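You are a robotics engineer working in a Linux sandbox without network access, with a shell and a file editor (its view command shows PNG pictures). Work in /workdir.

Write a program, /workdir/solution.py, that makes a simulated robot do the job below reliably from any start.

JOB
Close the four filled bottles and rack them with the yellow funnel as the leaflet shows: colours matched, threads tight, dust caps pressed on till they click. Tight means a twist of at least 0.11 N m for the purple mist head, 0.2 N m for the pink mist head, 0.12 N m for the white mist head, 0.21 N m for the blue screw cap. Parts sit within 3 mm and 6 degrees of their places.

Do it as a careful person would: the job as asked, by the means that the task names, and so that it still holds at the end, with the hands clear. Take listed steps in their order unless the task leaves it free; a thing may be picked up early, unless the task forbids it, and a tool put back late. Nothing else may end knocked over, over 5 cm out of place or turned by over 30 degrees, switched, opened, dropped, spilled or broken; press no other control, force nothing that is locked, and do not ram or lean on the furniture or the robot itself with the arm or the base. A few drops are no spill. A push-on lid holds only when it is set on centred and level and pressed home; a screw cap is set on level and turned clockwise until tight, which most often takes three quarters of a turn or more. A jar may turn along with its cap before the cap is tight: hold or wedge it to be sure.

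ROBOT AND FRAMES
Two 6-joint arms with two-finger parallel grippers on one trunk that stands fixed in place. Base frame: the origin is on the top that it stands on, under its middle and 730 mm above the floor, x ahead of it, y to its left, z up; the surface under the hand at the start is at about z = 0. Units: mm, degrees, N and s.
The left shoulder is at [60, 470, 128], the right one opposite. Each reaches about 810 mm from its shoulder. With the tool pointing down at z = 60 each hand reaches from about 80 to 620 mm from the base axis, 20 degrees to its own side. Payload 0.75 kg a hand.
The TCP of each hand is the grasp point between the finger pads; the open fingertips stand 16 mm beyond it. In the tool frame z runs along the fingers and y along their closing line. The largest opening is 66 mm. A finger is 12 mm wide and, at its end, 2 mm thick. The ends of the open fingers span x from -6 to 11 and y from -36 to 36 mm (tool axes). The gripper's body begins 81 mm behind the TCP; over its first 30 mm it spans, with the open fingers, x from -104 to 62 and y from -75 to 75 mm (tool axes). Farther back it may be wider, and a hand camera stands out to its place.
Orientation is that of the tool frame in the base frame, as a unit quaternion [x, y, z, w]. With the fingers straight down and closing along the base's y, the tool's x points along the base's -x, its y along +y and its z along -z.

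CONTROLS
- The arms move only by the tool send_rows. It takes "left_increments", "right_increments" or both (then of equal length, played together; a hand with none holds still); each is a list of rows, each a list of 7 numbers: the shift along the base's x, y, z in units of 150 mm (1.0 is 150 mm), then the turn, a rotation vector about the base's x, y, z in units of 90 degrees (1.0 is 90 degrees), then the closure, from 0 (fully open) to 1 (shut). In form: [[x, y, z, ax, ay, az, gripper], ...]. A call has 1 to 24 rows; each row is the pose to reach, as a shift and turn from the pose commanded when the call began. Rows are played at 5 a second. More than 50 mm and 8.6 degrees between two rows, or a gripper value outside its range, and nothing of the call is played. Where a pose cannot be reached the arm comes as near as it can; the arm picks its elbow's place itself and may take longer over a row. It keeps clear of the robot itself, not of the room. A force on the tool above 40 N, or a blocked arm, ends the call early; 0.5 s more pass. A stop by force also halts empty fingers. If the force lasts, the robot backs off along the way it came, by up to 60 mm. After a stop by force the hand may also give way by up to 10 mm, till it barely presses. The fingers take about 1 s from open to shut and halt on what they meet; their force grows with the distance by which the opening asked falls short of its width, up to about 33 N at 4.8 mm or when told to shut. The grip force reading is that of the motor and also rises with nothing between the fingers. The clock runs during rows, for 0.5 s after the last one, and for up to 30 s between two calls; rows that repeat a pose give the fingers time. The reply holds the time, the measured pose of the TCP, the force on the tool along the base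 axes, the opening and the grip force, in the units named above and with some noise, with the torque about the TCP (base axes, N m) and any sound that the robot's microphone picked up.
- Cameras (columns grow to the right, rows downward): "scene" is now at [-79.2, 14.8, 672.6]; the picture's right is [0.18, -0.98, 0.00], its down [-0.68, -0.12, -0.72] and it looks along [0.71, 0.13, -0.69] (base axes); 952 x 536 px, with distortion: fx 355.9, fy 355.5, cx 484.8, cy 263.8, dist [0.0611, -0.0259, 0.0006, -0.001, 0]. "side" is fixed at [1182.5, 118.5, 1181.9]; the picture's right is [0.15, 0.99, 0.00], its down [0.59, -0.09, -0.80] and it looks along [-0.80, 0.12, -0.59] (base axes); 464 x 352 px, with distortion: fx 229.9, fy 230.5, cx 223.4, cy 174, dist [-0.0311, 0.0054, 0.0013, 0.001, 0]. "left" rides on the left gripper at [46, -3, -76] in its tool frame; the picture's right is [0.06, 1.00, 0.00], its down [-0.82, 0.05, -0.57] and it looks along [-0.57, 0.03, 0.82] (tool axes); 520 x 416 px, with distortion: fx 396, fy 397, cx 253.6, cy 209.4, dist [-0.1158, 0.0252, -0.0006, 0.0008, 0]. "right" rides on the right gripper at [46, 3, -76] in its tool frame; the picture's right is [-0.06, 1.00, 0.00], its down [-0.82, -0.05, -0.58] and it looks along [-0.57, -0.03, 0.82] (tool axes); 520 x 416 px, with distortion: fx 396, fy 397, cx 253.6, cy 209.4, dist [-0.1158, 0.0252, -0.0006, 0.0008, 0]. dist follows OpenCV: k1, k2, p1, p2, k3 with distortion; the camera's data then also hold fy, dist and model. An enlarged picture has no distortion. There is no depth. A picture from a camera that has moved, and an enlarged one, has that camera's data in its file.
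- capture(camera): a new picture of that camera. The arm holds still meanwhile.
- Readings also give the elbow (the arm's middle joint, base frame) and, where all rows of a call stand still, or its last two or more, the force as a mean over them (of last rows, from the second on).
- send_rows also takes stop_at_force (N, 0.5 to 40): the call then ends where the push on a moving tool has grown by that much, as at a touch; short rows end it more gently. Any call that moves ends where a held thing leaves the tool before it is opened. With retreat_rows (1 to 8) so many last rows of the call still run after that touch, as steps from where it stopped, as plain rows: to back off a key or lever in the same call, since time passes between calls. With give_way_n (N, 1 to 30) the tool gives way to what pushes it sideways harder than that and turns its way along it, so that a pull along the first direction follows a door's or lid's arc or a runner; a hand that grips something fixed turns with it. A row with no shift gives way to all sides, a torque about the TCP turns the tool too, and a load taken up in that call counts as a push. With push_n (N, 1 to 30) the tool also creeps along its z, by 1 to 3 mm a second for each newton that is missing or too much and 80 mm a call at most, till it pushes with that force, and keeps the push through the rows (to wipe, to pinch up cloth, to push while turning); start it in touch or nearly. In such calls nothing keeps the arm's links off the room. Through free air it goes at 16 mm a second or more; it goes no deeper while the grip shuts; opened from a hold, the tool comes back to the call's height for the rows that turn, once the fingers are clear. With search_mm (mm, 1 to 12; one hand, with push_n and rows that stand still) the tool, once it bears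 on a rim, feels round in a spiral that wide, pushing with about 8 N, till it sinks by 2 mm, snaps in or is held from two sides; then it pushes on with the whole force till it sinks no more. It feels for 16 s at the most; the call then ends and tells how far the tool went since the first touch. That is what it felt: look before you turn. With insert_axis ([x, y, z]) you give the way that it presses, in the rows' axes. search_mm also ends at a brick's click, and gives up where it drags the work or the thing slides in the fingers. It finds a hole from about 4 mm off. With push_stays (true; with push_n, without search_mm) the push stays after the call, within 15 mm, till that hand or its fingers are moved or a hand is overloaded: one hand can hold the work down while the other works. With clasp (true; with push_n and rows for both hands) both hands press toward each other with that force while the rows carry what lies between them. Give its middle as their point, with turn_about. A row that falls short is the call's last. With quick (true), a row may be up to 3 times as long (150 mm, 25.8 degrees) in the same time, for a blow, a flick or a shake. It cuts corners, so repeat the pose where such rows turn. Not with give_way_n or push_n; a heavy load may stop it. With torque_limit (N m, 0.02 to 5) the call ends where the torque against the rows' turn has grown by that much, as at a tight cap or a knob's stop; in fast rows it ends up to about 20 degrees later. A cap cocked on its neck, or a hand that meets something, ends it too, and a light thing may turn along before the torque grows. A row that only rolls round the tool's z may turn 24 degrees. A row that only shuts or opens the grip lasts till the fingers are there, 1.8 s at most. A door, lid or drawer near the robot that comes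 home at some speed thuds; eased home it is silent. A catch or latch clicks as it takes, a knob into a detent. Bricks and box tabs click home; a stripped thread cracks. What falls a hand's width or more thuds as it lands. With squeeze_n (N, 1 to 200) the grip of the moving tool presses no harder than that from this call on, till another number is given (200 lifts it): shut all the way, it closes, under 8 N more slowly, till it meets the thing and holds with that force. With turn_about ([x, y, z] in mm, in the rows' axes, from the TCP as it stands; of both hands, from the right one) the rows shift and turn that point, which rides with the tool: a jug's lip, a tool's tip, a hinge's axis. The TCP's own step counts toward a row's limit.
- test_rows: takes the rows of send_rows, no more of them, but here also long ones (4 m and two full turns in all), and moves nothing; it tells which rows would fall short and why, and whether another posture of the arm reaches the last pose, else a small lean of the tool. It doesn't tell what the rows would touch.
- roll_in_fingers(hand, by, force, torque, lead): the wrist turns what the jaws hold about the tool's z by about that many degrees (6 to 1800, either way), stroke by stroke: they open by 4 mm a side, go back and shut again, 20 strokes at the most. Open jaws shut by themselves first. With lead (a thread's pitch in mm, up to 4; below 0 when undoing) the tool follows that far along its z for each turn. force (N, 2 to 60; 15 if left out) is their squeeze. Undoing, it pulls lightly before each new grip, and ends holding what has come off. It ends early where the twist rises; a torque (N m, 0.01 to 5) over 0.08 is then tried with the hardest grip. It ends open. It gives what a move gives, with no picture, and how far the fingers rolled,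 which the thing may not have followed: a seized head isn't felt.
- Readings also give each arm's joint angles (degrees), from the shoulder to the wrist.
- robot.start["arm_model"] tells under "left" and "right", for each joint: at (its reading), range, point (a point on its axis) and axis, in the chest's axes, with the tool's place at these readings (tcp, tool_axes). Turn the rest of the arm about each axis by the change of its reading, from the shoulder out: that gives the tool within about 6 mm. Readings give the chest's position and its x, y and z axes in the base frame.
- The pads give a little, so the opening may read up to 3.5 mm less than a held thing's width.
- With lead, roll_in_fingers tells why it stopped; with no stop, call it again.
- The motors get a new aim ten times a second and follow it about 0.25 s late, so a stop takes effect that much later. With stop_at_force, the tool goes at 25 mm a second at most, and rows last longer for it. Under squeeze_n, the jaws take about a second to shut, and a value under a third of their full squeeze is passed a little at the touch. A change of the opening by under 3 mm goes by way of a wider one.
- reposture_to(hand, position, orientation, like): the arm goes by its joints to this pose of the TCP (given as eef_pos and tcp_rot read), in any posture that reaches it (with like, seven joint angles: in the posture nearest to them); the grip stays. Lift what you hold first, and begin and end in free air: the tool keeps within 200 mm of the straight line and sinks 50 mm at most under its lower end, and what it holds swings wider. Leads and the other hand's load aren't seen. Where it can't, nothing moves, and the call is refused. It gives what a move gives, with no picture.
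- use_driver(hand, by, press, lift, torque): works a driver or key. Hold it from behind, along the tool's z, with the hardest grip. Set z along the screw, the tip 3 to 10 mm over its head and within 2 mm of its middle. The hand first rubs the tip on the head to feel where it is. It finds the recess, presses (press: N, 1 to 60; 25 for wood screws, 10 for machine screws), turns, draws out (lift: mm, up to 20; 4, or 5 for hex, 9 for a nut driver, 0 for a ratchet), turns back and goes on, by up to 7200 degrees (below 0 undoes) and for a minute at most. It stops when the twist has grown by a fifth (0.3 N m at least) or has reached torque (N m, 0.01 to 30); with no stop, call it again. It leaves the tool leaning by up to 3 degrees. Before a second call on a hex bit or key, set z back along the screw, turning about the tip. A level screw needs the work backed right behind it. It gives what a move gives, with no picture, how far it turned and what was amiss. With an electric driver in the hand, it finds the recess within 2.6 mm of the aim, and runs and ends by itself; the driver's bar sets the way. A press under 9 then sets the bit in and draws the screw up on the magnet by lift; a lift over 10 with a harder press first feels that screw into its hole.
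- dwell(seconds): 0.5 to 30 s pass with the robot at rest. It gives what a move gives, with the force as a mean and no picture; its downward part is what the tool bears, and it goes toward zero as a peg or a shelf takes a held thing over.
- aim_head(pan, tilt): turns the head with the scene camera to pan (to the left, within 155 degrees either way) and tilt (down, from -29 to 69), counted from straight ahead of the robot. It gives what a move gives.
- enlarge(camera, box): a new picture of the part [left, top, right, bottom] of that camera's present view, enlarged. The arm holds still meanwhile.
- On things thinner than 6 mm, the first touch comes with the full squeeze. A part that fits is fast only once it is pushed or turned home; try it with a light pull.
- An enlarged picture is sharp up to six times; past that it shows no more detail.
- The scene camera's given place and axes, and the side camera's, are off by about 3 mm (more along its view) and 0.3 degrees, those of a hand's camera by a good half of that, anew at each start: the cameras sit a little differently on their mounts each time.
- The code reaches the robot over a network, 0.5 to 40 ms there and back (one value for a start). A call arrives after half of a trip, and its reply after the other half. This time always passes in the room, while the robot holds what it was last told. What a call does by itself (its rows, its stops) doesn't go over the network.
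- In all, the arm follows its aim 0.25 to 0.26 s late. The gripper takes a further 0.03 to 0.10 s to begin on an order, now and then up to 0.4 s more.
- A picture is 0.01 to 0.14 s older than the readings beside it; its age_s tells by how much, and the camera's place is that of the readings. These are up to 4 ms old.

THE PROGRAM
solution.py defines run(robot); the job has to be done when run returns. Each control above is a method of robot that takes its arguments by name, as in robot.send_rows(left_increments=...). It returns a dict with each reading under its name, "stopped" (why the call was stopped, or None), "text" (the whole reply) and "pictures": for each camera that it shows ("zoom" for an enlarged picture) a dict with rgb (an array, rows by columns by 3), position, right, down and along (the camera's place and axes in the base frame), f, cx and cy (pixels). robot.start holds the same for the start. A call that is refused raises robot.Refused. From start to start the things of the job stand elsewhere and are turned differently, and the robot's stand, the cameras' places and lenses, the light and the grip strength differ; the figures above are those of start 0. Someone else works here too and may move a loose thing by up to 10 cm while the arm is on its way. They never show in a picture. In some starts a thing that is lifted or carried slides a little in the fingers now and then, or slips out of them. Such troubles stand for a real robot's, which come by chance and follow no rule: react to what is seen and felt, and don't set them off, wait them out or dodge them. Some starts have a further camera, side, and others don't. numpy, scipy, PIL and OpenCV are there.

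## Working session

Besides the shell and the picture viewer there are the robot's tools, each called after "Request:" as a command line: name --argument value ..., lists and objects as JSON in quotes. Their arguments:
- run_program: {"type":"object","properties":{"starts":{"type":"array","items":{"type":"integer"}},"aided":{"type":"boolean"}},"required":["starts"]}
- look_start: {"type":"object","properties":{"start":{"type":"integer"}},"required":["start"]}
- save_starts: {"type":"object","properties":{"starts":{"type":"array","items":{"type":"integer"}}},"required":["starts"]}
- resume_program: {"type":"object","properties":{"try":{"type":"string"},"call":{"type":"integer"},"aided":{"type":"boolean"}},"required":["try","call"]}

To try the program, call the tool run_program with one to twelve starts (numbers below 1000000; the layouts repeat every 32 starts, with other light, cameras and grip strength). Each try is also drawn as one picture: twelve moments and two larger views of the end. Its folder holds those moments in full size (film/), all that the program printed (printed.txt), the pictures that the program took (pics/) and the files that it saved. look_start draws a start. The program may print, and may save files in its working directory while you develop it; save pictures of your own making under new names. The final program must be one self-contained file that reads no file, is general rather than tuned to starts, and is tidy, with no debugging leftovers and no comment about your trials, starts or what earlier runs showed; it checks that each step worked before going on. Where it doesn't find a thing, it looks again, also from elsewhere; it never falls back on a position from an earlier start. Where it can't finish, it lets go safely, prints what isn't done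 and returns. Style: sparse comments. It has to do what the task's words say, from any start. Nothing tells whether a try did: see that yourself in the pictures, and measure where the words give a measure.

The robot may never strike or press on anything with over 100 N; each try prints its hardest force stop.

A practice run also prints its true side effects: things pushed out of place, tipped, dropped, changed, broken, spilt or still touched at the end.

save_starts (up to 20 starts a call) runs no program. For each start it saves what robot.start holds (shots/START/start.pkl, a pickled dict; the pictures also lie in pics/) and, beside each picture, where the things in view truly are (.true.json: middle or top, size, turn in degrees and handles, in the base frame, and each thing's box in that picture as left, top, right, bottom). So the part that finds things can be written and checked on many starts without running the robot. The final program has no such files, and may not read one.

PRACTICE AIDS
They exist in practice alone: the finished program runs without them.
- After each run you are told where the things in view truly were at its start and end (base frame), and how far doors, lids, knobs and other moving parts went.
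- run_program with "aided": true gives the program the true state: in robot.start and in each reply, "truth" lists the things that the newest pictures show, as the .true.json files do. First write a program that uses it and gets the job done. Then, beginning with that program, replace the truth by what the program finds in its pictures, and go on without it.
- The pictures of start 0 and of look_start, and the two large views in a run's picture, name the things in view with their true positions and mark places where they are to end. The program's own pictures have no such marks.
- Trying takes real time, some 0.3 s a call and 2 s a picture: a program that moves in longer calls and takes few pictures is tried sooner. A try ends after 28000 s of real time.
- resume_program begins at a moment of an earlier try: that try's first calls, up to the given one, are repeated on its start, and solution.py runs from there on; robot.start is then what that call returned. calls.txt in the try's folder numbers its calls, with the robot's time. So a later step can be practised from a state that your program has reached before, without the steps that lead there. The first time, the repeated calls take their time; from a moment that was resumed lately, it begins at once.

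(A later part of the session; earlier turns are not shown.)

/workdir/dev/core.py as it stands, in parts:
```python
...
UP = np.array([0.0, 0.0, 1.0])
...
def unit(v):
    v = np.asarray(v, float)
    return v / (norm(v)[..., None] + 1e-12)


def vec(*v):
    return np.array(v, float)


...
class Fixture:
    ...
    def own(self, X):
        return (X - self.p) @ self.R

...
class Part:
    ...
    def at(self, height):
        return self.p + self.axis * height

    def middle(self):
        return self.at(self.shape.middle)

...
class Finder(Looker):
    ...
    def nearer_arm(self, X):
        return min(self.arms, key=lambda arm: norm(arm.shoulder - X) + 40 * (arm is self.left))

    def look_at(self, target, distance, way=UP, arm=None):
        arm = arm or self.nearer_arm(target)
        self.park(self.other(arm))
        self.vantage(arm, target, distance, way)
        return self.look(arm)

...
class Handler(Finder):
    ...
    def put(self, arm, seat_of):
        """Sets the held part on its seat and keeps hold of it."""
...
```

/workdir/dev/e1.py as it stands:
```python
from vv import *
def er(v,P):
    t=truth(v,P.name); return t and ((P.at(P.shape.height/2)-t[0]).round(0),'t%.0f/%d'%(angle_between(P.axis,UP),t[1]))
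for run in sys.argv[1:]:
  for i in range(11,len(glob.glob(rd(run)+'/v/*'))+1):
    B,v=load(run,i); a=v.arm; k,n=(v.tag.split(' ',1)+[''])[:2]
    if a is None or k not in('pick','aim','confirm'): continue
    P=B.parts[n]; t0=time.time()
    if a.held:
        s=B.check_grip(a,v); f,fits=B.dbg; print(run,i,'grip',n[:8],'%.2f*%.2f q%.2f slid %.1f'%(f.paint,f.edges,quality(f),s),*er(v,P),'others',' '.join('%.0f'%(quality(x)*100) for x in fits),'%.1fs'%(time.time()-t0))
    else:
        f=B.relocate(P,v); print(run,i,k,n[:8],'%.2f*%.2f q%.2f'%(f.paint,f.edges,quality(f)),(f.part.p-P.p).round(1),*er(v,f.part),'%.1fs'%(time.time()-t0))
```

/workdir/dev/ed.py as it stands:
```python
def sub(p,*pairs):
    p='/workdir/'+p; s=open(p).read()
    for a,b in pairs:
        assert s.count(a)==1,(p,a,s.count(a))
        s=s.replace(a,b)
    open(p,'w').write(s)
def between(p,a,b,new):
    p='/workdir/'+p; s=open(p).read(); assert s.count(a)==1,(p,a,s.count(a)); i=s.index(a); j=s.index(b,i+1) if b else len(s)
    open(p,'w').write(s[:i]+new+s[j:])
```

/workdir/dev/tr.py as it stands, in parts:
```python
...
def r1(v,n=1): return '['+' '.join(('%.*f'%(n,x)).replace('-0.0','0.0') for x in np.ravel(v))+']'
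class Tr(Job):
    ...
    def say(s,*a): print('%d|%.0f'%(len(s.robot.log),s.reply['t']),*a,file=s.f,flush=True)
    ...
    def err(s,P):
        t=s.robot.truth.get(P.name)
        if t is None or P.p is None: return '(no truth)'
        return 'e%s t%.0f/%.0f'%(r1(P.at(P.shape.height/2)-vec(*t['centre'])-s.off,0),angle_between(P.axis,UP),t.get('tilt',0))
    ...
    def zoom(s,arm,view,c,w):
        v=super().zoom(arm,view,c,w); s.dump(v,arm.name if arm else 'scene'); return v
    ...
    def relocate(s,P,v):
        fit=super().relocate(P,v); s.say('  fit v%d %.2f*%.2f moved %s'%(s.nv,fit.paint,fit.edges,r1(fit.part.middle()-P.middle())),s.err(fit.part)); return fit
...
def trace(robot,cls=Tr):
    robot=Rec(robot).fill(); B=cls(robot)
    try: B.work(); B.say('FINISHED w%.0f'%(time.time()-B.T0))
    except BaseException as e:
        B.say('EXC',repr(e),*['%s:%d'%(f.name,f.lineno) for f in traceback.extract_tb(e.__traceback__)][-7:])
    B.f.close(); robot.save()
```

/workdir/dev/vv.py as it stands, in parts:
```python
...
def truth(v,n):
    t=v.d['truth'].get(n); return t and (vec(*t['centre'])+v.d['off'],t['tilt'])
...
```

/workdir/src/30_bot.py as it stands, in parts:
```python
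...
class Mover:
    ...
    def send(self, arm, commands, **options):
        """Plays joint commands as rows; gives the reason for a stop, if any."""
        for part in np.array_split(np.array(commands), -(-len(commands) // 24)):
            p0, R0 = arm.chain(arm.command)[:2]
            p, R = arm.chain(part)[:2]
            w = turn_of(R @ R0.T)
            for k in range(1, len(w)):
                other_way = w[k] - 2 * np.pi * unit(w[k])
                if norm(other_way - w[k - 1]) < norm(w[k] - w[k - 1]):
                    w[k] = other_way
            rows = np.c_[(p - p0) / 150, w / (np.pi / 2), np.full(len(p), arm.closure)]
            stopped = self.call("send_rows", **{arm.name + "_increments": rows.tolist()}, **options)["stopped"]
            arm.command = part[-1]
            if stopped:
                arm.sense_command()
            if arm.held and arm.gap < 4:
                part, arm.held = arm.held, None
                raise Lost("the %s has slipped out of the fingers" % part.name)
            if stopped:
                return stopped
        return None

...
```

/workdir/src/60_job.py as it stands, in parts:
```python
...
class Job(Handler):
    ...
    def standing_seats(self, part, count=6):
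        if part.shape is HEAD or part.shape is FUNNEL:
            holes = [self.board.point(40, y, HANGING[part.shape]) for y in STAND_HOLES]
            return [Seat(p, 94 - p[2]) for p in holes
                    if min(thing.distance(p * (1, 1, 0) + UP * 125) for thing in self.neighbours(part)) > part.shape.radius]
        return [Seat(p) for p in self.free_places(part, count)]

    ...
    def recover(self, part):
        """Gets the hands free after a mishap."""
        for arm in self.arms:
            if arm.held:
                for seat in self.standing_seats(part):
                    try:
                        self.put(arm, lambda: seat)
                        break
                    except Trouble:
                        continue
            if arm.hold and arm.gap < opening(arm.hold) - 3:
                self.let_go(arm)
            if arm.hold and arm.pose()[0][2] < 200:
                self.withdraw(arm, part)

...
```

```bash
cd /workdir && cat > /tmp/e.py <<'E'
from ed import *
sub('src/30_bot.py',('if arm.held and arm.gap < 4:','if arm.held and (arm.gap < 4 or "left the tool" in str(stopped)):'))
sub('src/60_job.py',('''                for seat in self.standing_seats(part):
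                    try:
                        self.put(arm, lambda: seat)
                        break
                    except Trouble:
                        continue
''','''                for seat in self.standing_seats(part):
                    try:
                        self.put(arm, lambda: seat)
                        break
                    except Lost:
                        break
                    except Trouble:
                        continue
'''))
E
./py /tmp/e.py; cat > dev/xa.py <<'E'
class X(Tr):
    LIMIT=3300
    def tell_ends(s,P):
        s.tag='ends '+P.name; n=P.__dict__.get('n',0); P.n=n+1
        up=abs(P.axis[2])>.5
        if n==0 and not up:
            m=s.board.own(P.middle()); out=vec(m[0]*(abs(m[0])>75),m[1]*(abs(m[1])>220),0)
            if out@P.axis<0: P.p,P.axis=P.at(P.shape.height),-P.axis
        if n>0 and not up and n!=1: return
        for way in [UP] if up else [UP,unit(P.axis+UP*1.1),unit(-P.axis+UP*1.1)][:3 if n==0 else 1]:
            try: v=s.look_at(P.middle(),160,way)
            except Trouble as e: s.say(e); continue
            arm=s.nearer_arm(P.middle()); fit=s.relocate(P,v); s.zoom(arm,v,fit.part.middle(),52)
        s.say(' ends',P.name,'v%d'%s.nv,r1(P.axis),s.err(P))
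        if up and s.robot.truth[P.name]['tilt']>150: P.p,P.axis=P.at(P.shape.height),-UP
def run(robot): trace(robot,X)
E
./build.sh dev/rec.py dev/tr.py dev/xa.py
```

```text
(no output)
```

Request:
run_program --starts '[0,1,4,6,8,10,11,12,14,19,31]' --aided true

```text
start 0: the program ran to its end; ended at 396 s after 201 calls; force stops 0; side effects: none; picture: runs/023_start0/film.png
truly, at the start (base frame, mm): yellow funnel middle [339.0, -322.0, 30.0], turned -82.0 degrees; purple-banded bottle middle [496.0, 78.0, 46.0], turned -45.0 degrees; pink-banded bottle middle [502.0, -121.0, 46.0], turned -4.0 degrees; white-banded bottle middle [331.0, 82.0, 55.0], turned -112.0 degrees; refill bottle middle [242.0, 213.0, 70.0], turned -116.0 degrees; purple mist head middle [405.0, -145.0, 74.0], turned -90.0 degrees; purple dust cap middle [475.0, 10.0, 11.0], turned -102.0 degrees; pink mist head middle [405.0, -200.0, 74.0], turned -90.0 degrees; pink dust cap middle [478.0, -177.0, 11.0], turned 31.0 degrees; white mist head middle [405.0, -90.0, 74.0], turned -90.0 degrees; white dust cap middle [359.0, -77.0, 19.0], turned 100.0 degrees; blue screw cap middle [388.0, 14.0, 16.0], turned -16.0 degrees; purple spray button middle [339.0, -423.0, 107.0], slid to -0.0 (shut 0.0, open 5.0); flip lid of the solution bottle middle [444.0, -439.0, 163.0], turned to -0.0 degrees (shut 0.0, open 150.0); teal cap middle [444.0, -439.0, 153.0], turned 160.0 degrees; purple spray head middle [339.0, -423.0, 75.0], turned -30.0 degrees
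truly, at the end (base frame, mm): yellow funnel middle [186.0, -225.0, 45.0], turned -67.0 degrees; purple-banded bottle middle [214.0, -41.0, 54.0], turned -75.0 degrees; pink-banded bottle middle [214.0, -102.0, 54.0], turned 45.0 degrees; white-banded bottle middle [213.0, -168.0, 55.0], turned -43.0 degrees; refill bottle middle [214.0, 35.0, 78.0], turned -137.0 degrees; purple mist head middle [405.0, -145.0, 74.0], turned -90.0 degrees; purple dust cap middle [475.0, 10.0, 11.0], turned -102.0 degrees; pink mist head middle [405.0, -200.0, 74.0], turned -90.0 degrees; white mist head middle [405.0, -90.0, 74.0], turned -90.0 degrees; white dust cap middle [359.0, -77.0, 19.0], turned 100.0 degrees; blue screw cap middle [388.0, 14.0, 16.0], turned -16.0 degrees; pink spray button middle [282.0, -432.0, 107.0], slid to -0.0 (shut 0.0, open 5.0); purple spray button middle [339.0, -423.0, 107.0], slid to -0.0 (shut 0.0, open 5.0); flip lid of the solution bottle middle [444.0, -439.0, 163.0], turned to -0.0 degrees (shut 0.0, open 150.0); white spray button middle [212.0, -405.0, 109.0], slid to -0.0 (shut 0.0, open 5.0); pink spray head middle [282.0, -432.0, 75.0], turned -140.0 degrees
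truly, parts that move: purple spray button slides from 0 (shut) to 5 (open) mm: -0 at the start, -0 to -0 on the way, -0 at the end; flip lid of the solution bottle turns from 0 (shut) to 150 (open) degrees: -0 at the start, -0 to -0 on the way, -0 at the end; blue spray button slides from 0 (shut) to 5 (open) mm: -0 at the start, -0 to -0 on the way, -0 at the end; pink spray button slides from 0 (shut) to 5 (open) mm: -0 at the start, -0 to -0 on the way, -0 at the end; green spray button slides from 0 (shut) to 5 (open) mm: -0 at the start, -0 to -0 on the way, -0 at the end; white spray button slides from 0 (shut) to 5 (open) mm: -0 at the start, -0 to -0 on the way, -0 at the end; dip tube of the white head turns from -32 (shut) to 32 (open) degrees: -0.1 at the start, -0.1 to -0.1 on the way, -0.1 at the end; dip tube of the purple head turns from -32 (shut) to 32 (open) degrees: -0.1 at the start, -0.1 to -0.1 on the way, -0.1 at the end
the yellow funnel has slipped out of the fingers; trying again

start 1: the program ran to its end; ended at 618 s after 285 calls; force stops 0; side effects: none; picture: runs/023_start1/film.png
truly, at the start (base frame, mm): yellow funnel middle [457.0, -219.0, 30.0], turned 88.0 degrees; purple-banded bottle middle [391.0, 21.0, 54.0], turned 167.0 degrees; pink-banded bottle middle [161.0, 68.0, 46.0], turned 48.0 degrees; white-banded bottle middle [225.0, 180.0, 47.0], turned -30.0 degrees; refill bottle middle [475.0, -109.0, 70.0], turned 78.0 degrees; purple mist head middle [405.0, -195.0, 74.0], turned -90.0 degrees; purple dust cap middle [274.0, -108.0, 10.0], turned -42.0 degrees; pink mist head middle [405.0, -250.0, 74.0], turned -90.0 degrees; pink dust cap middle [348.0, -172.0, 19.0], turned 91.0 degrees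; white mist head middle [405.0, -140.0, 74.0], turned -90.0 degrees; white dust cap middle [308.0, 1.0, 19.0], turned 22.0 degrees; blue screw cap middle [351.0, -116.0, 16.0], turned 91.0 degrees; folded duster middle [449.0, 185.0, 11.0]; sprayer board middle [365.0, -140.0, 47.0], turned -90.0 degrees; bottle rack middle [210.0, -140.0, 16.0], turned -90.0 degrees; green spray button middle [330.0, 370.0, 109.0], slid to -0.0 (shut 0.0, open 5.0)
truly, at the end (base frame, mm): yellow funnel middle [213.0, -302.0, 40.0], turned 173.0 degrees; purple-banded bottle middle [214.0, -89.0, 54.0], turned 148.0 degrees; pink-banded bottle middle [215.0, -150.0, 54.0], turned 28.0 degrees; white-banded bottle middle [214.0, -216.0, 55.0], turned 40.0 degrees; refill bottle middle [213.0, -14.0, 78.0], turned 139.0 degrees; purple mist head middle [405.0, -195.0, 74.0], turned -90.0 degrees; purple dust cap middle [320.0, -219.0, 19.0], turned 7.0 degrees; pink mist head middle [405.0, -250.0, 74.0], turned -90.0 degrees; pink dust cap middle [348.0, -172.0, 19.0], turned 91.0 degrees; white mist head middle [405.0, -140.0, 74.0], turned -90.0 degrees; white dust cap middle [308.0, 1.0, 19.0], turned 22.0 degrees; blue screw cap middle [351.0, -116.0, 16.0], turned 91.0 degrees; pink spray button middle [282.0, -482.0, 107.0], slid to -0.0 (shut 0.0, open 5.0); purple spray button middle [339.0, -473.0, 107.0], slid to -0.0 (shut 0.0, open 5.0); white spray button middle [212.0, -455.0, 109.0], slid to -0.0 (shut 0.0, open 5.0); flip lid of the solution bottle middle [444.0, -489.0, 163.0], turned to -0.0 degrees (shut 0.0, open 150.0)
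truly, parts that move: green spray button slides from 0 (shut) to 5 (open) mm: -0 at the start, -0 to -0 on the way, -0 at the end; blue spray button slides from 0 (shut) to 5 (open) mm: -0 at the start, -0 to -0 on the way, -0 at the end; pink spray button slides from 0 (shut) to 5 (open) mm: -0 at the start, -0 to -0 on the way, -0 at the end; purple spray button slides from 0 (shut) to 5 (open) mm: -0 at the start, -0 to -0 on the way, -0 at the end; flip lid of the solution bottle turns from 0 (shut) to 150 (open) degrees: -0 at the start, -0 to -0 on the way, -0 at the end; white spray button slides from 0 (shut) to 5 (open) mm: -0 at the start, -0 to -0 on the way, -0 at the end; dip tube of the purple head turns from -32 (shut) to 32 (open) degrees: -0.1 at the start, -0.1 to -0.1 on the way, -0.1 at the end; dip tube of the white head turns from -32 (shut) to 32 (open) degrees: -0.1 at the start, -0.1 to -0.1 on the way, -0.1 at the end
the fingers did not close on the purple dust cap; trying again
the yellow funnel is not where it should be; trying again

start 4: the program ran to its end; ended at 446 s after 211 calls; force stops 0; side effects: none; picture: runs/023_start4/film.png
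truly, at the start (base frame, mm): yellow funnel middle [476.0, -172.0, 30.0], turned -98.0 degrees; purple-banded bottle middle [479.0, -98.0, 46.0], turned -175.0 degrees; pink-banded bottle middle [260.0, -29.0, 46.0], turned -16.0 degrees; white-banded bottle middle [169.0, 163.0, 47.0], turned 74.0 degrees; refill bottle middle [437.0, 54.0, 78.0], turned -56.0 degrees; purple mist head middle [405.0, -195.0, 74.0], turned -90.0 degrees; purple dust cap middle [298.0, -322.0, 19.0], turned -17.0 degrees; pink mist head middle [405.0, -250.0, 74.0], turned -90.0 degrees; pink dust cap middle [436.0, -8.0, 19.0], turned 163.0 degrees; white mist head middle [405.0, -140.0, 74.0], turned -90.0 degrees; white dust cap middle [333.0, -356.0, 19.0], turned -91.0 degrees; blue screw cap middle [383.0, -44.0, 16.0], turned 80.0 degrees; purple spray button middle [339.0, -473.0, 107.0], slid to -0.0 (shut 0.0, open 5.0); white spray button middle [212.0, -455.0, 109.0], slid to -0.0 (shut 0.0, open 5.0); pink spray button middle [282.0, -482.0, 107.0], slid to -0.0 (shut 0.0, open 5.0); purple spray head middle [339.0, -473.0, 75.0], turned -30.0 degrees
truly, at the end (base frame, mm): yellow funnel middle [180.0, -267.0, 47.0], turned 126.0 degrees; purple-banded bottle middle [215.0, -90.0, 54.0], turned -174.0 degrees; pink-banded bottle middle [214.0, -152.0, 54.0], turned -114.0 degrees; white-banded bottle middle [213.0, -218.0, 55.0], turned 113.0 degrees; refill bottle middle [214.0, -14.0, 78.0], turned -86.0 degrees; purple mist head middle [405.0, -195.0, 74.0], turned -90.0 degrees; purple dust cap middle [298.0, -322.0, 19.0], turned -17.0 degrees; pink mist head middle [405.0, -250.0, 74.0], turned -90.0 degrees; pink dust cap middle [436.0, -8.0, 19.0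], turned 163.0 degrees; white mist head middle [405.0, -140.0, 74.0], turned -90.0 degrees; white dust cap middle [333.0, -356.0, 19.0], turned -91.0 degrees; blue screw cap middle [383.0, -44.0, 16.0], turned 80.0 degrees; pink spray button middle [282.0, -482.0, 107.0], slid to -0.0 (shut 0.0, open 5.0); white spray button middle [212.0, -455.0, 109.0], slid to -0.0 (shut 0.0, open 5.0); purple spray button middle [339.0, -473.0, 107.0], slid to -0.0 (shut 0.0, open 5.0); pink spray head middle [282.0, -482.0, 75.0], turned -140.0 degrees
truly, parts that move: purple spray button slides from 0 (shut) to 5 (open) mm: -0 at the start, -0 to -0 on the way, -0 at the end; white spray button slides from 0 (shut) to 5 (open) mm: -0 at the start, -0 to -0 on the way, -0 at the end; pink spray button slides from 0 (shut) to 5 (open) mm: -0 at the start, -0 to -0 on the way, -0 at the end; flip lid of the solution bottle turns from 0 (shut) to 150 (open) degrees: -0 at the start, -0 to -0 on the way, -0 at the end; green spray button slides from 0 (shut) to 5 (open) mm: -0 at the start, -0 to -0 on the way, -0 at the end; blue spray button slides from 0 (shut) to 5 (open) mm: -0 at the start, -0 to -0 on the way, -0 at the end; dip tube of the green head turns from -32 (shut) to 32 (open) degrees: -0.1 at the start, -0.1 to -0.1 on the way, -0.1 at the end; dip tube of the white head turns from -32 (shut) to 32 (open) degrees: -0.1 at the start, -0.1 to -0.1 on the way, -0.1 at the end
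the yellow funnel is not where it should be; trying again

start 6: the program ran to its end; ended at 502 s after 242 calls; force stops 0; side effects: none; picture: runs/023_start6/film.png
truly, at the start (base frame, mm): yellow funnel middle [313.0, -423.0, 30.0], turned 13.0 degrees; purple-banded bottle middle [498.0, -335.0, 46.0], turned -135.0 degrees; pink-banded bottle middle [486.0, -180.0, 46.0], turned 154.0 degrees; white-banded bottle middle [191.0, 56.0, 47.0], turned -35.0 degrees; refill bottle middle [495.0, -8.0, 70.0], turned -81.0 degrees; purple mist head middle [405.0, -245.0, 74.0], turned -90.0 degrees; purple dust cap middle [326.0, -172.0, 19.0], turned -21.0 degrees; pink mist head middle [405.0, -300.0, 74.0], turned -90.0 degrees; pink dust cap middle [270.0, -405.0, 10.0], turned 90.0 degrees; white mist head middle [405.0, -190.0, 74.0], turned -90.0 degrees; white dust cap middle [346.0, 0.0, 19.0], turned -159.0 degrees; blue screw cap middle [454.0, -430.0, 8.0], turned -67.0 degrees; flip lid of the solution bottle middle [444.0, -539.0, 163.0], turned to -0.0 degrees (shut 0.0, open 150.0); purple spray button middle [339.0, -523.0, 107.0], slid to -0.0 (shut 0.0, open 5.0); teal cap middle [444.0, -539.0, 153.0], turned 160.0 degrees; pink spray button middle [282.0, -532.0, 107.0], slid to -0.0 (shut 0.0, open 5.0)
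truly, at the end (base frame, mm): yellow funnel middle [208.0, -325.0, 47.0], turned 8.0 degrees; purple-banded bottle middle [214.0, -139.0, 54.0], turned -85.0 degrees; pink-banded bottle middle [214.0, -203.0, 54.0], turned 134.0 degrees; white-banded bottle middle [214.0, -268.0, 55.0], turned -55.0 degrees; refill bottle middle [215.0, -66.0, 78.0], turned -140.0 degrees; purple mist head middle [405.0, -245.0, 74.0], turned -90.0 degrees; purple dust cap middle [326.0, -172.0, 19.0], turned -21.0 degrees; pink mist head middle [405.0, -300.0, 74.0], turned -90.0 degrees; pink dust cap middle [320.0, -353.0, 19.0], turned -103.0 degrees; white mist head middle [405.0, -190.0, 74.0], turned -90.0 degrees; white dust cap middle [346.0, 0.0, 19.0], turned -159.0 degrees; blue screw cap middle [454.0, -430.0, 8.0], turned -67.0 degrees; pink spray button middle [282.0, -532.0, 107.0], slid to -0.0 (shut 0.0, open 5.0); white spray button middle [212.0, -505.0, 109.0], slid to -0.0 (shut 0.0, open 5.0); purple spray button middle [339.0, -523.0, 107.0], slid to -0.0 (shut 0.0, open 5.0); flip lid of the solution bottle middle [444.0, -539.0, 163.0], turned to -0.0 degrees (shut 0.0, open 150.0)
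truly, parts that move: flip lid of the solution bottle turns from 0 (shut) to 150 (open) degrees: -0 at the start, -0 to -0 on the way, -0 at the end; purple spray button slides from 0 (shut) to 5 (open) mm: -0 at the start, -0 to -0 on the way, -0 at the end; pink spray button slides from 0 (shut) to 5 (open) mm: -0 at the start, -0 to -0 on the way, -0 at the end; white spray button slides from 0 (shut) to 5 (open) mm: -0 at the start, -0 to -0 on the way, -0 at the end; green spray button slides from 0 (shut) to 5 (open) mm: -0 at the start, -0 to -0 on the way, -0 at the end; dip tube of the white head turns from -32 (shut) to 32 (open) degrees: -0.1 at the start, -0.1 to -0.1 on the way, -0.1 at the end; dip tube of the pink head turns from -32 (shut) to 32 (open) degrees: -0.1 at the start, -0.1 to -0.1 on the way, -0.1 at the end; dip tube of the purple head turns from -32 (shut) to 32 (open) degrees: -0.1 at the start, -0.1 to -0.1 on the way, -0.1 at the end
the yellow funnel has slipped out of the fingers; trying again

start 8: the program ran to its end; ended at 593 s after 276 calls; force stops 0; side effects: none; picture: runs/023_start8/film.png
truly, at the start (base frame, mm): yellow funnel middle [465.0, -171.0, 30.0], turned 121.0 degrees; purple-banded bottle middle [434.0, -18.0, 54.0], turned 149.0 degrees; pink-banded bottle middle [480.0, -280.0, 46.0], turned -145.0 degrees; white-banded bottle middle [248.0, 79.0, 47.0], turned 74.0 degrees; refill bottle middle [194.0, 157.0, 70.0], turned 20.0 degrees; purple mist head middle [405.0, -195.0, 74.0], turned -90.0 degrees; purple dust cap middle [277.0, -126.0, 11.0], turned 96.0 degrees; pink mist head middle [405.0, -250.0, 74.0], turned -90.0 degrees; pink dust cap middle [273.0, -254.0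, 10.0], turned -61.0 degrees; white mist head middle [405.0, -140.0, 74.0], turned -90.0 degrees; white dust cap middle [369.0, -168.0, 19.0], turned 165.0 degrees; blue screw cap middle [465.0, -366.0, 8.0], turned -14.0 degrees; bottle rack middle [210.0, -140.0, 16.0], turned -90.0 degrees; sprayer board middle [365.0, -140.0, 47.0], turned -90.0 degrees; white spray button middle [212.0, -455.0, 109.0], slid to -0.0 (shut 0.0, open 5.0); white spray head middle [212.0, -455.0, 77.0], turned 70.0 degrees
truly, at the end (base frame, mm): yellow funnel middle [215.0, -274.0, 59.0], turned 46.0 degrees; purple-banded bottle middle [214.0, -91.0, 54.0], turned -179.0 degrees; pink-banded bottle middle [214.0, -152.0, 54.0], turned -85.0 degrees; white-banded bottle middle [214.0, -218.0, 55.0], turned 104.0 degrees; refill bottle middle [214.0, -15.0, 78.0], turned 8.0 degrees; purple mist head middle [405.0, -195.0, 74.0], turned -90.0 degrees; purple dust cap middle [277.0, -126.0, 11.0], turned 96.0 degrees; pink mist head middle [405.0, -250.0, 74.0], turned -90.0 degrees; pink dust cap middle [319.0, -240.0, 19.0], turned 96.0 degrees; white mist head middle [405.0, -140.0, 74.0], turned -90.0 degrees; white dust cap middle [369.0, -168.0, 19.0], turned 165.0 degrees; blue screw cap middle [465.0, -366.0, 8.0], turned -14.0 degrees; pink spray button middle [282.0, -482.0, 107.0], slid to -0.0 (shut 0.0, open 5.0); purple spray button middle [339.0, -473.0, 107.0], slid to -0.0 (shut 0.0, open 5.0); white spray button middle [212.0, -455.0, 109.0], slid to -0.0 (shut 0.0, open 5.0); flip lid of the solution bottle middle [444.0, -489.0, 163.0], turned to -0.0 degrees (shut 0.0, open 150.0)
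truly, parts that move: white spray button slides from 0 (shut) to 5 (open) mm: -0 at the start, -0 to -0 on the way, -0 at the end; green spray button slides from 0 (shut) to 5 (open) mm: -0 at the start, -0 to -0 on the way, -0 at the end; blue spray button slides from 0 (shut) to 5 (open) mm: -0 at the start, -0 to -0 on the way, -0 at the end; pink spray button slides from 0 (shut) to 5 (open) mm: -0 at the start, -0 to -0 on the way, -0 at the end; purple spray button slides from 0 (shut) to 5 (open) mm: -0 at the start, -0 to -0 on the way, -0 at the end; flip lid of the solution bottle turns from 0 (shut) to 150 (open) degrees: -0 at the start, -0 to -0 on the way, -0 at the end; dip tube of the white head turns from -32 (shut) to 32 (open) degrees: -0.1 at the start, -0.1 to -0.1 on the way, -0.1 at the end; dip tube of the purple head turns from -32 (shut) to 32 (open) degrees: -0.1 at the start, -0.1 to -0.1 on the way, -0.1 at the end
no clear way for the right hand; trying again
the yellow funnel is not where it should be; trying again

start 10: the program ran to its end; ended at 470 s after 250 calls; force stops 0; side effects: none; picture: runs/023_start10/film.png
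truly, at the start (base frame, mm): yellow funnel middle [471.0, -113.0, 30.0], turned -57.0 degrees; purple-banded bottle middle [500.0, 11.0, 46.0], turned 128.0 degrees; pink-banded bottle middle [298.0, -60.0, 54.0], turned 68.0 degrees; white-banded bottle middle [494.0, -227.0, 47.0], turned -122.0 degrees; refill bottle middle [167.0, 113.0, 70.0], turned -19.0 degrees; purple mist head middle [405.0, -195.0, 74.0], turned -90.0 degrees; purple dust cap middle [372.0, -307.0, 19.0], turned -26.0 degrees; pink mist head middle [405.0, -250.0, 74.0], turned -90.0 degrees; pink dust cap middle [322.0, -214.0, 19.0], turned -46.0 degrees; white mist head middle [405.0, -140.0, 74.0], turned -90.0 degrees; white dust cap middle [267.0, -151.0, 10.0], turned -88.0 degrees; blue screw cap middle [361.0, -355.0, 16.0], turned -139.0 degrees; green spray button middle [330.0, 370.0, 109.0], slid to -0.0 (shut 0.0, open 5.0); green spray head middle [330.0, 370.0, 77.0], turned -120.0 degrees; lab beaker middle [480.0, 520.0, 48.0], turned -160.0 degrees; green-topped spray bottle middle [330.0, 370.0, 47.0], turned -120.0 degrees
truly, at the end (base frame, mm): yellow funnel middle [422.0, -313.0, 102.0], turned -67.0 degrees; purple-banded bottle middle [214.0, -90.0, 54.0], turned 119.0 degrees; pink-banded bottle middle [214.0, -153.0, 54.0], turned 68.0 degrees; white-banded bottle middle [213.0, -218.0, 55.0], turned -92.0 degrees; refill bottle middle [213.0, -14.0, 78.0], turned -19.0 degrees; purple mist head middle [405.0, -195.0, 74.0], turned -90.0 degrees; purple dust cap middle [372.0, -307.0, 19.0], turned -27.0 degrees; pink mist head middle [405.0, -250.0, 74.0], turned -90.0 degrees; pink dust cap middle [322.0, -214.0, 19.0], turned -46.0 degrees; white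 mist head middle [405.0, -140.0, 74.0], turned -90.0 degrees; white dust cap middle [321.0, -258.0, 19.0], turned 140.0 degrees; blue screw cap middle [361.0, -355.0, 16.0], turned -140.0 degrees; flip lid of the solution bottle middle [444.0, -488.0, 163.0], turned to -0.0 degrees (shut 0.0, open 150.0); teal cap middle [444.0, -489.0, 153.0], turned 160.0 degrees; solution bottle middle [444.0, -489.0, 78.0], turned 160.0 degrees; purple spray button middle [339.0, -473.0, 107.0], slid to -0.0 (shut 0.0, open 5.0)
truly, parts that move: green spray button slides from 0 (shut) to 5 (open) mm: -0 at the start, -0 to -0 on the way, -0 at the end; white spray button slides from 0 (shut) to 5 (open) mm: -0 at the start, -0 to -0 on the way, -0 at the end; blue spray button slides from 0 (shut) to 5 (open) mm: -0 at the start, -0 to -0 on the way, -0 at the end; pink spray button slides from 0 (shut) to 5 (open) mm: -0 at the start, -0 to -0 on the way, -0 at the end; purple spray button slides from 0 (shut) to 5 (open) mm: -0 at the start, -0 to -0 on the way, -0 at the end; flip lid of the solution bottle turns from 0 (shut) to 150 (open) degrees: -0 at the start, -0 to -0 on the way, -0 at the end; dip tube of the white head turns from -32 (shut) to 32 (open) degrees: -0.1 at the start, -0.1 to -0.1 on the way, -0.1 at the end; dip tube of the purple head turns from -32 (shut) to 32 (open) degrees: -0.1 at the start, -0.1 to -0.1 on the way, -0.1 at the end
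the yellow funnel slid in the fingers; trying again
no clear way for the right hand; trying again
the yellow funnel is not where it should be; trying again

start 11: the program ran to its end; ended at 473 s after 213 calls; force stops 0; side effects: none; picture: runs/023_start11/film.png
truly, at the start (base frame, mm): yellow funnel middle [405.0, -315.0, 98.0], turned -90.0 degrees; purple-banded bottle middle [329.0, 35.0, 54.0], turned -20.0 degrees; pink-banded bottle middle [261.0, -53.0, 44.0], turned -59.0 degrees; white-banded bottle middle [220.0, 120.0, 47.0], turned 4.0 degrees; refill bottle middle [495.0, -177.0, 70.0], turned 65.0 degrees; purple mist head middle [405.0, -195.0, 74.0], turned -90.0 degrees; purple dust cap middle [409.0, 74.0, 19.0], turned -135.0 degrees; pink mist head middle [405.0, -250.0, 74.0], turned -90.0 degrees; pink dust cap middle [330.0, -175.0, 19.0], turned -151.0 degrees; white mist head middle [405.0, -140.0, 74.0], turned -90.0 degrees; white dust cap middle [430.0, 18.0, 19.0], turned 125.0 degrees; blue screw cap middle [487.0, -33.0, 8.0], turned 29.0 degrees; bottle rack middle [210.0, -140.0, 16.0], turned -90.0 degrees; sprayer board middle [365.0, -140.0, 47.0], turned -90.0 degrees; folded duster middle [449.0, 185.0, 11.0]; white spray button middle [212.0, -455.0, 109.0], slid to -0.0 (shut 0.0, open 5.0)
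truly, at the end (base frame, mm): yellow funnel middle [223.0, -280.0, 47.0], turned -47.0 degrees; purple-banded bottle middle [213.0, -90.0, 54.0], turned -37.0 degrees; pink-banded bottle middle [213.0, -152.0, 54.0], turned 38.0 degrees; white-banded bottle middle [214.0, -219.0, 55.0], turned 64.0 degrees; refill bottle middle [213.0, -15.0, 78.0], turned 105.0 degrees; purple mist head middle [405.0, -195.0, 74.0], turned -90.0 degrees; purple dust cap middle [409.0, 74.0, 19.0], turned -135.0 degrees; pink mist head middle [405.0, -250.0, 74.0], turned -90.0 degrees; pink dust cap middle [330.0, -175.0, 19.0], turned -151.0 degrees; white mist head middle [405.0, -140.0, 74.0], turned -90.0 degrees; white dust cap middle [430.0, 18.0, 19.0], turned 125.0 degrees; blue screw cap middle [487.0, -33.0, 8.0], turned 29.0 degrees; pink spray button middle [282.0, -482.0, 107.0], slid to -0.0 (shut 0.0, open 5.0); purple spray button middle [339.0, -473.0, 107.0], slid to -0.0 (shut 0.0, open 5.0); white spray button middle [212.0, -455.0, 109.0], slid to -0.0 (shut 0.0, open 5.0); flip lid of the solution bottle middle [444.0, -489.0, 163.0], turned to -0.0 degrees (shut 0.0, open 150.0)
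truly, parts that move: white spray button slides from 0 (shut) to 5 (open) mm: -0 at the start, -0 to -0 on the way, -0 at the end; green spray button slides from 0 (shut) to 5 (open) mm: -0 at the start, -0 to -0 on the way, -0 at the end; blue spray button slides from 0 (shut) to 5 (open) mm: -0 at the start, -0 to -0 on the way, -0 at the end; pink spray button slides from 0 (shut) to 5 (open) mm: -0 at the start, -0 to -0 on the way, -0 at the end; purple spray button slides from 0 (shut) to 5 (open) mm: -0 at the start, -0 to -0 on the way, -0 at the end; flip lid of the solution bottle turns from 0 (shut) to 150 (open) degrees: -0 at the start, -0 to -0 on the way, -0 at the end; dip tube of the white head turns from -32 (shut) to 32 (open) degrees: -0.1 at the start, -0.1 to -0.1 on the way, -0.1 at the end
the refill bottle is not where it should be; trying again
the yellow funnel is not where it should be; trying again

start 12: the program ran to its end; ended at 590 s after 286 calls; force stops 0; side effects: none; picture: runs/023_start12/film.png
truly, at the start (base frame, mm): yellow funnel middle [461.0, -262.0, 30.0], turned -42.0 degrees; purple-banded bottle middle [509.0, 128.0, 46.0], turned 134.0 degrees; pink-banded bottle middle [508.0, 55.0, 46.0], turned 131.0 degrees; white-banded bottle middle [261.0, 180.0, 47.0], turned 107.0 degrees; refill bottle middle [403.0, -5.0, 78.0], turned 58.0 degrees; purple mist head middle [405.0, -145.0, 74.0], turned -90.0 degrees; purple dust cap middle [333.0, -337.0, 10.0], turned 180.0 degrees; pink mist head middle [405.0, -200.0, 74.0], turned -90.0 degrees; white mist head middle [405.0, -90.0, 74.0], turned -90.0 degrees; white dust cap middle [524.0, -17.0, 11.0], turned 49.0 degrees; blue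 screw cap middle [331.0, -109.0, 16.0], turned -16.0 degrees; flip lid of the solution bottle middle [444.0, -439.0, 163.0], turned to -0.0 degrees (shut 0.0, open 150.0); teal cap middle [444.0, -439.0, 153.0], turned 160.0 degrees; purple spray button middle [339.0, -423.0, 107.0], slid to -0.0 (shut 0.0, open 5.0); purple spray head middle [339.0, -423.0, 75.0], turned -30.0 degrees; pink spray button middle [282.0, -432.0, 107.0], slid to -0.0 (shut 0.0, open 5.0)
truly, at the end (base frame, mm): yellow funnel middle [215.0, -223.0, 59.0], turned 30.0 degrees; purple-banded bottle middle [214.0, -40.0, 54.0], turned 94.0 degrees; pink-banded bottle middle [214.0, -102.0, 54.0], turned 60.0 degrees; white-banded bottle middle [214.0, -168.0, 55.0], turned -4.0 degrees; refill bottle middle [214.0, 36.0, 78.0], turned 38.0 degrees; purple mist head middle [405.0, -145.0, 74.0], turned -90.0 degrees; purple dust cap middle [386.0, -413.0, 10.0], turned 120.0 degrees; pink mist head middle [405.0, -200.0, 74.0], turned -90.0 degrees; pink dust cap middle [498.0, -119.0, 11.0], turned 85.0 degrees; white mist head middle [405.0, -90.0, 74.0], turned -90.0 degrees; white dust cap middle [524.0, -17.0, 11.0], turned 49.0 degrees; blue screw cap middle [331.0, -109.0, 16.0], turned -16.0 degrees; pink spray button middle [282.0, -432.0, 107.0], slid to -0.0 (shut 0.0, open 5.0); flip lid of the solution bottle middle [444.0, -439.0, 163.0], turned to -0.0 degrees (shut 0.0, open 150.0); purple spray button middle [339.0, -423.0, 107.0], slid to -0.0 (shut 0.0, open 5.0); teal cap middle [444.0, -439.0, 153.0], turned 160.0 degrees
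truly, parts that move: flip lid of the solution bottle turns from 0 (shut) to 150 (open) degrees: -0 at the start, -0 to -0 on the way, -0 at the end; purple spray button slides from 0 (shut) to 5 (open) mm: -0 at the start, -0 to -0 on the way, -0 at the end; pink spray button slides from 0 (shut) to 5 (open) mm: -0 at the start, -0 to -0 on the way, -0 at the end; green spray button slides from 0 (shut) to 5 (open) mm: -0 at the start, -0 to -0 on the way, -0 at the end; white spray button slides from 0 (shut) to 5 (open) mm: -0 at the start, -0 to -0 on the way, -0 at the end; blue spray button slides from 0 (shut) to 5 (open) mm: -0 at the start, -0 to -0 on the way, -0 at the end; dip tube of the purple head turns from -32 (shut) to 32 (open) degrees: -0.1 at the start, -0.1 to -0.1 on the way, -0.1 at the end; dip tube of the white head turns from -32 (shut) to 32 (open) degrees: -0.1 at the start, -0.1 to -0.1 on the way, -0.1 at the end
the purple dust cap is not where it should be; trying again
no clear way for the left hand; trying again
the yellow funnel slid in the fingers; trying again
the yellow funnel is not where it should be; trying again

start 14: the program ran to its end; ended at 39 s after 23 calls; force stops 0; side effects: none; picture: runs/023_start14/film.png
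truly, at the start (base frame, mm): yellow funnel middle [418.0, -353.0, 30.0], turned -76.0 degrees; purple-banded bottle middle [488.0, 37.0, 46.0], turned -59.0 degrees; pink-banded bottle middle [416.0, 20.0, 54.0], turned -8.0 degrees; white-banded bottle middle [382.0, -38.0, 55.0], turned 41.0 degrees; refill bottle middle [330.0, -169.0, 78.0], turned -38.0 degrees; purple mist head middle [405.0, -145.0, 74.0], turned -90.0 degrees; purple dust cap middle [362.0, -237.0, 19.0], turned 116.0 degrees; pink mist head middle [405.0, -200.0, 74.0], turned -90.0 degrees; white mist head middle [405.0, -90.0, 74.0], turned -90.0 degrees; white dust cap middle [280.0, 150.0, 10.0], turned 38.0 degrees; blue screw cap middle [271.0, -27.0, 13.0], turned -97.0 degrees; green spray button middle [330.0, 420.0, 109.0], slid to -0.0 (shut 0.0, open 5.0); flip lid of the solution bottle middle [444.0, -439.0, 163.0], turned to -0.0 degrees (shut 0.0, open 150.0); purple spray button middle [339.0, -423.0, 107.0], slid to -0.0 (shut 0.0, open 5.0); pink spray button middle [282.0, -432.0, 107.0], slid to -0.0 (shut 0.0, open 5.0); green spray head middle [330.0, 420.0, 77.0], turned -120.0 degrees
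truly, at the end (base frame, mm): yellow funnel middle [418.0, -353.0, 30.0], turned -76.0 degrees; purple-banded bottle middle [488.0, 37.0, 46.0], turned -59.0 degrees; pink-banded bottle middle [416.0, 20.0, 54.0], turned -8.0 degrees; white-banded bottle middle [382.0, -38.0, 55.0], turned 41.0 degrees; refill bottle middle [330.0, -169.0, 78.0], turned -38.0 degrees; purple mist head middle [405.0, -145.0, 74.0], turned -90.0 degrees; purple dust cap middle [362.0, -237.0, 19.0], turned 116.0 degrees; pink mist head middle [405.0, -200.0, 74.0], turned -90.0 degrees; white mist head middle [405.0, -90.0, 74.0], turned -90.0 degrees; white dust cap middle [280.0, 150.0, 10.0], turned 38.0 degrees; blue screw cap middle [271.0, -27.0, 13.0], turned -97.0 degrees; pink spray button middle [282.0, -432.0, 107.0], slid to -0.0 (shut 0.0, open 5.0); flip lid of the solution bottle middle [444.0, -439.0, 163.0], turned to -0.0 degrees (shut 0.0, open 150.0); purple spray button middle [339.0, -423.0, 107.0], slid to -0.0 (shut 0.0, open 5.0); teal cap middle [444.0, -439.0, 153.0], turned 160.0 degrees; pink spray head middle [282.0, -432.0, 75.0], turned -140.0 degrees
truly, parts that move: green spray button slides from 0 (shut) to 5 (open) mm: -0 at the start, -0 to -0 on the way, -0 at the end; flip lid of the solution bottle turns from 0 (shut) to 150 (open) degrees: -0 at the start, -0 to -0 on the way, -0 at the end; purple spray button slides from 0 (shut) to 5 (open) mm: -0 at the start, -0 to -0 on the way, -0 at the end; pink spray button slides from 0 (shut) to 5 (open) mm: -0 at the start, -0 to -0 on the way, -0 at the end; white spray button slides from 0 (shut) to 5 (open) mm: -0 at the start, -0 to -0 on the way, -0 at the end; blue spray button slides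 from 0 (shut) to 5 (open) mm: -0 at the start, -0 to -0 on the way, -0 at the end

start 19: the program ran to its end; ended at 796 s after 347 calls; force stops 0; side effects: none; picture: runs/023_start19/film.png
truly, at the start (base frame, mm): yellow funnel middle [306.0, -291.0, 38.0], turned -7.0 degrees; purple-banded bottle middle [410.0, -21.0, 54.0], turned -90.0 degrees; pink-banded bottle middle [506.0, -262.0, 46.0], turned -50.0 degrees; white-banded bottle middle [504.0, 63.0, 47.0], turned 110.0 degrees; refill bottle middle [503.0, -175.0, 70.0], turned -108.0 degrees; purple mist head middle [405.0, -195.0, 74.0], turned -90.0 degrees; purple dust cap middle [496.0, -371.0, 11.0], turned 79.0 degrees; pink mist head middle [405.0, -250.0, 74.0], turned -90.0 degrees; white mist head middle [405.0, -140.0, 74.0], turned -90.0 degrees; white dust cap middle [409.0, -384.0, 10.0], turned 3.0 degrees; blue screw cap middle [492.0, -101.0, 8.0], turned -179.0 degrees; flip lid of the solution bottle middle [444.0, -489.0, 163.0], turned to -0.0 degrees (shut 0.0, open 150.0); teal cap middle [444.0, -489.0, 153.0], turned 160.0 degrees; purple spray button middle [339.0, -473.0, 107.0], slid to -0.0 (shut 0.0, open 5.0); pink spray button middle [282.0, -482.0, 107.0], slid to -0.0 (shut 0.0, open 5.0); purple spray head middle [339.0, -473.0, 75.0], turned -30.0 degrees
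truly, at the end (base frame, mm): yellow funnel middle [279.0, -289.0, 36.0], turned 78.0 degrees; purple-banded bottle middle [214.0, -91.0, 54.0], turned -61.0 degrees; pink-banded bottle middle [213.0, -152.0, 54.0], turned -30.0 degrees; white-banded bottle middle [214.0, -219.0, 55.0], turned 169.0 degrees; refill bottle middle [214.0, -15.0, 78.0], turned -68.0 degrees; purple mist head middle [405.0, -195.0, 74.0], turned -90.0 degrees; purple dust cap middle [496.0, -371.0, 11.0], turned 79.0 degrees; pink mist head middle [405.0, -250.0, 74.0], turned -90.0 degrees; white mist head middle [405.0, -140.0, 74.0], turned -90.0 degrees; white dust cap middle [347.0, -184.0, 19.0], turned -31.0 degrees; blue screw cap middle [492.0, -101.0, 8.0], turned -179.0 degrees; white spray button middle [212.0, -455.0, 109.0], slid to -0.0 (shut 0.0, open 5.0); white spray head middle [212.0, -455.0, 77.0], turned 70.0 degrees; bottle rack middle [210.0, -140.0, 16.0], turned -90.0 degrees; green spray button middle [330.0, 370.0, 109.0], slid to -0.0 (shut 0.0, open 5.0); pink spray button middle [282.0, -482.0, 107.0], slid to -0.0 (shut 0.0, open 5.0)
truly, parts that move: flip lid of the solution bottle turns from 0 (shut) to 150 (open) degrees: -0 at the start, -0 to -0 on the way, -0 at the end; purple spray button slides from 0 (shut) to 5 (open) mm: -0 at the start, -0 to -0 on the way, -0 at the end; pink spray button slides from 0 (shut) to 5 (open) mm: -0 at the start, -0 to -0 on the way, -0 at the end; white spray button slides from 0 (shut) to 5 (open) mm: -0 at the start, -0 to -0 on the way, -0 at the end; green spray button slides from 0 (shut) to 5 (open) mm: -0 at the start, -0 to -0 on the way, -0 at the end; blue spray button slides from 0 (shut) to 5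 (open) mm: -0 at the start, -0 to -0 on the way, -0 at the end; dip tube of the purple head turns from -32 (shut) to 32 (open) degrees: -0.1 at the start, -0.1 to -0.1 on the way, -0.1 at the end; dip tube of the white head turns from -32 (shut) to 32 (open) degrees: -0.1 at the start, -0.1 to -0.1 on the way, -0.1 at the end
the white dust cap slid in the fingers; trying again
no clear way for the right hand; trying again
the pink dust cap is not where it should be; trying again
no clear way for the right hand; trying again
the fingers did not close on the pink dust cap; trying again
no clear way for the right hand; trying again
the fingers did not close on the pink dust cap; trying again
no clear way for the right hand; trying again
the pink dust cap is not where it should be; trying again
the yellow funnel slid in the fingers; trying again
the yellow funnel is not where it should be; trying again
no hand can take the yellow funnel; trying again
no hand can take the yellow funnel; trying again

start 31: the program ran to its end; ended at 583 s after 256 calls; force stops 0; side effects: none; picture: runs/023_start31/film.png
truly, at the start (base frame, mm): yellow funnel middle [469.0, -152.0, 30.0], turned -3.0 degrees; purple-banded bottle middle [489.0, -339.0, 46.0], turned 173.0 degrees; pink-banded bottle middle [190.0, 147.0, 46.0], turned -30.0 degrees; white-banded bottle middle [262.0, -4.0, 48.0], turned -78.0 degrees; refill bottle middle [411.0, -53.0, 78.0], turned -80.0 degrees; purple mist head middle [405.0, -195.0, 74.0], turned -90.0 degrees; purple dust cap middle [355.0, -213.0, 19.0], turned 31.0 degrees; pink mist head middle [405.0, -250.0, 74.0], turned -90.0 degrees; pink dust cap middle [425.0, -408.0, 11.0], turned -130.0 degrees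; white mist head middle [405.0, -140.0, 74.0], turned -90.0 degrees; white dust cap middle [388.0, -373.0, 10.0], turned 179.0 degrees; blue screw cap middle [507.0, -4.0, 8.0], turned -16.0 degrees; flip lid of the solution bottle middle [444.0, -489.0, 163.0], turned to -0.0 degrees (shut 0.0, open 150.0); teal cap middle [444.0, -489.0, 153.0], turned 160.0 degrees; purple spray button middle [339.0, -473.0, 107.0], slid to -0.0 (shut 0.0, open 5.0); purple spray head middle [339.0, -473.0, 75.0], turned -30.0 degrees
truly, at the end (base frame, mm): yellow funnel middle [214.0, -279.0, 40.0], turned -79.0 degrees; purple-banded bottle middle [214.0, -91.0, 54.0], turned -116.0 degrees; pink-banded bottle middle [214.0, -152.0, 54.0], turned 40.0 degrees; white-banded bottle middle [213.0, -218.0, 55.0], turned -145.0 degrees; refill bottle middle [213.0, -15.0, 78.0], turned -50.0 degrees; purple mist head middle [405.0, -195.0, 74.0], turned -90.0 degrees; purple dust cap middle [355.0, -213.0, 19.0], turned 31.0 degrees; pink mist head middle [405.0, -250.0, 74.0], turned -90.0 degrees; pink dust cap middle [425.0, -408.0, 11.0], turned -130.0 degrees; white mist head middle [405.0, -140.0, 74.0], turned -90.0 degrees; white dust cap middle [392.0, -372.0, 13.0], turned -138.0 degrees; blue screw cap middle [507.0, -4.0, 8.0], turned -16.0 degrees; pink spray button middle [282.0, -482.0, 107.0], slid to -0.0 (shut 0.0, open 5.0); white spray button middle [212.0, -455.0, 109.0], slid to -0.0 (shut 0.0, open 5.0); purple spray button middle [339.0, -473.0, 107.0], slid to -0.0 (shut 0.0, open 5.0); flip lid of the solution bottle middle [444.0, -489.0, 163.0], turned to -0.0 degrees (shut 0.0, open 150.0)
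truly, parts that move: flip lid of the solution bottle turns from 0 (shut) to 150 (open) degrees: -0 at the start, -0 to -0 on the way, -0 at the end; purple spray button slides from 0 (shut) to 5 (open) mm: -0 at the start, -0 to -0 on the way, -0 at the end; pink spray button slides from 0 (shut) to 5 (open) mm: -0 at the start, -0 to -0 on the way, -0 at the end; white spray button slides from 0 (shut) to 5 (open) mm: -0 at the start, -0 to -0 on the way, -0 at the end; green spray button slides from 0 (shut) to 5 (open) mm: -0 at the start, -0 to -0 on the way, -0 at the end; blue spray button slides from 0 (shut) to 5 (open) mm: -0 at the start, -0 to -0 on the way, -0 at the end; dip tube of the purple head turns from -32 (shut) to 32 (open) degrees: -0.1 at the start, -0.1 to -0.1 on the way, -0.1 at the end; dip tube of the green head turns from -32 (shut) to 32 (open) degrees: -0.1 at the start, -0.1 to -0.1 on the way, -0.1 at the end
the white dust cap cannot be set down as it is held; trying again
the white dust cap is not where it should be; trying again
no clear way for the right hand; trying again
the yellow funnel has slipped out of the fingers; trying again
```

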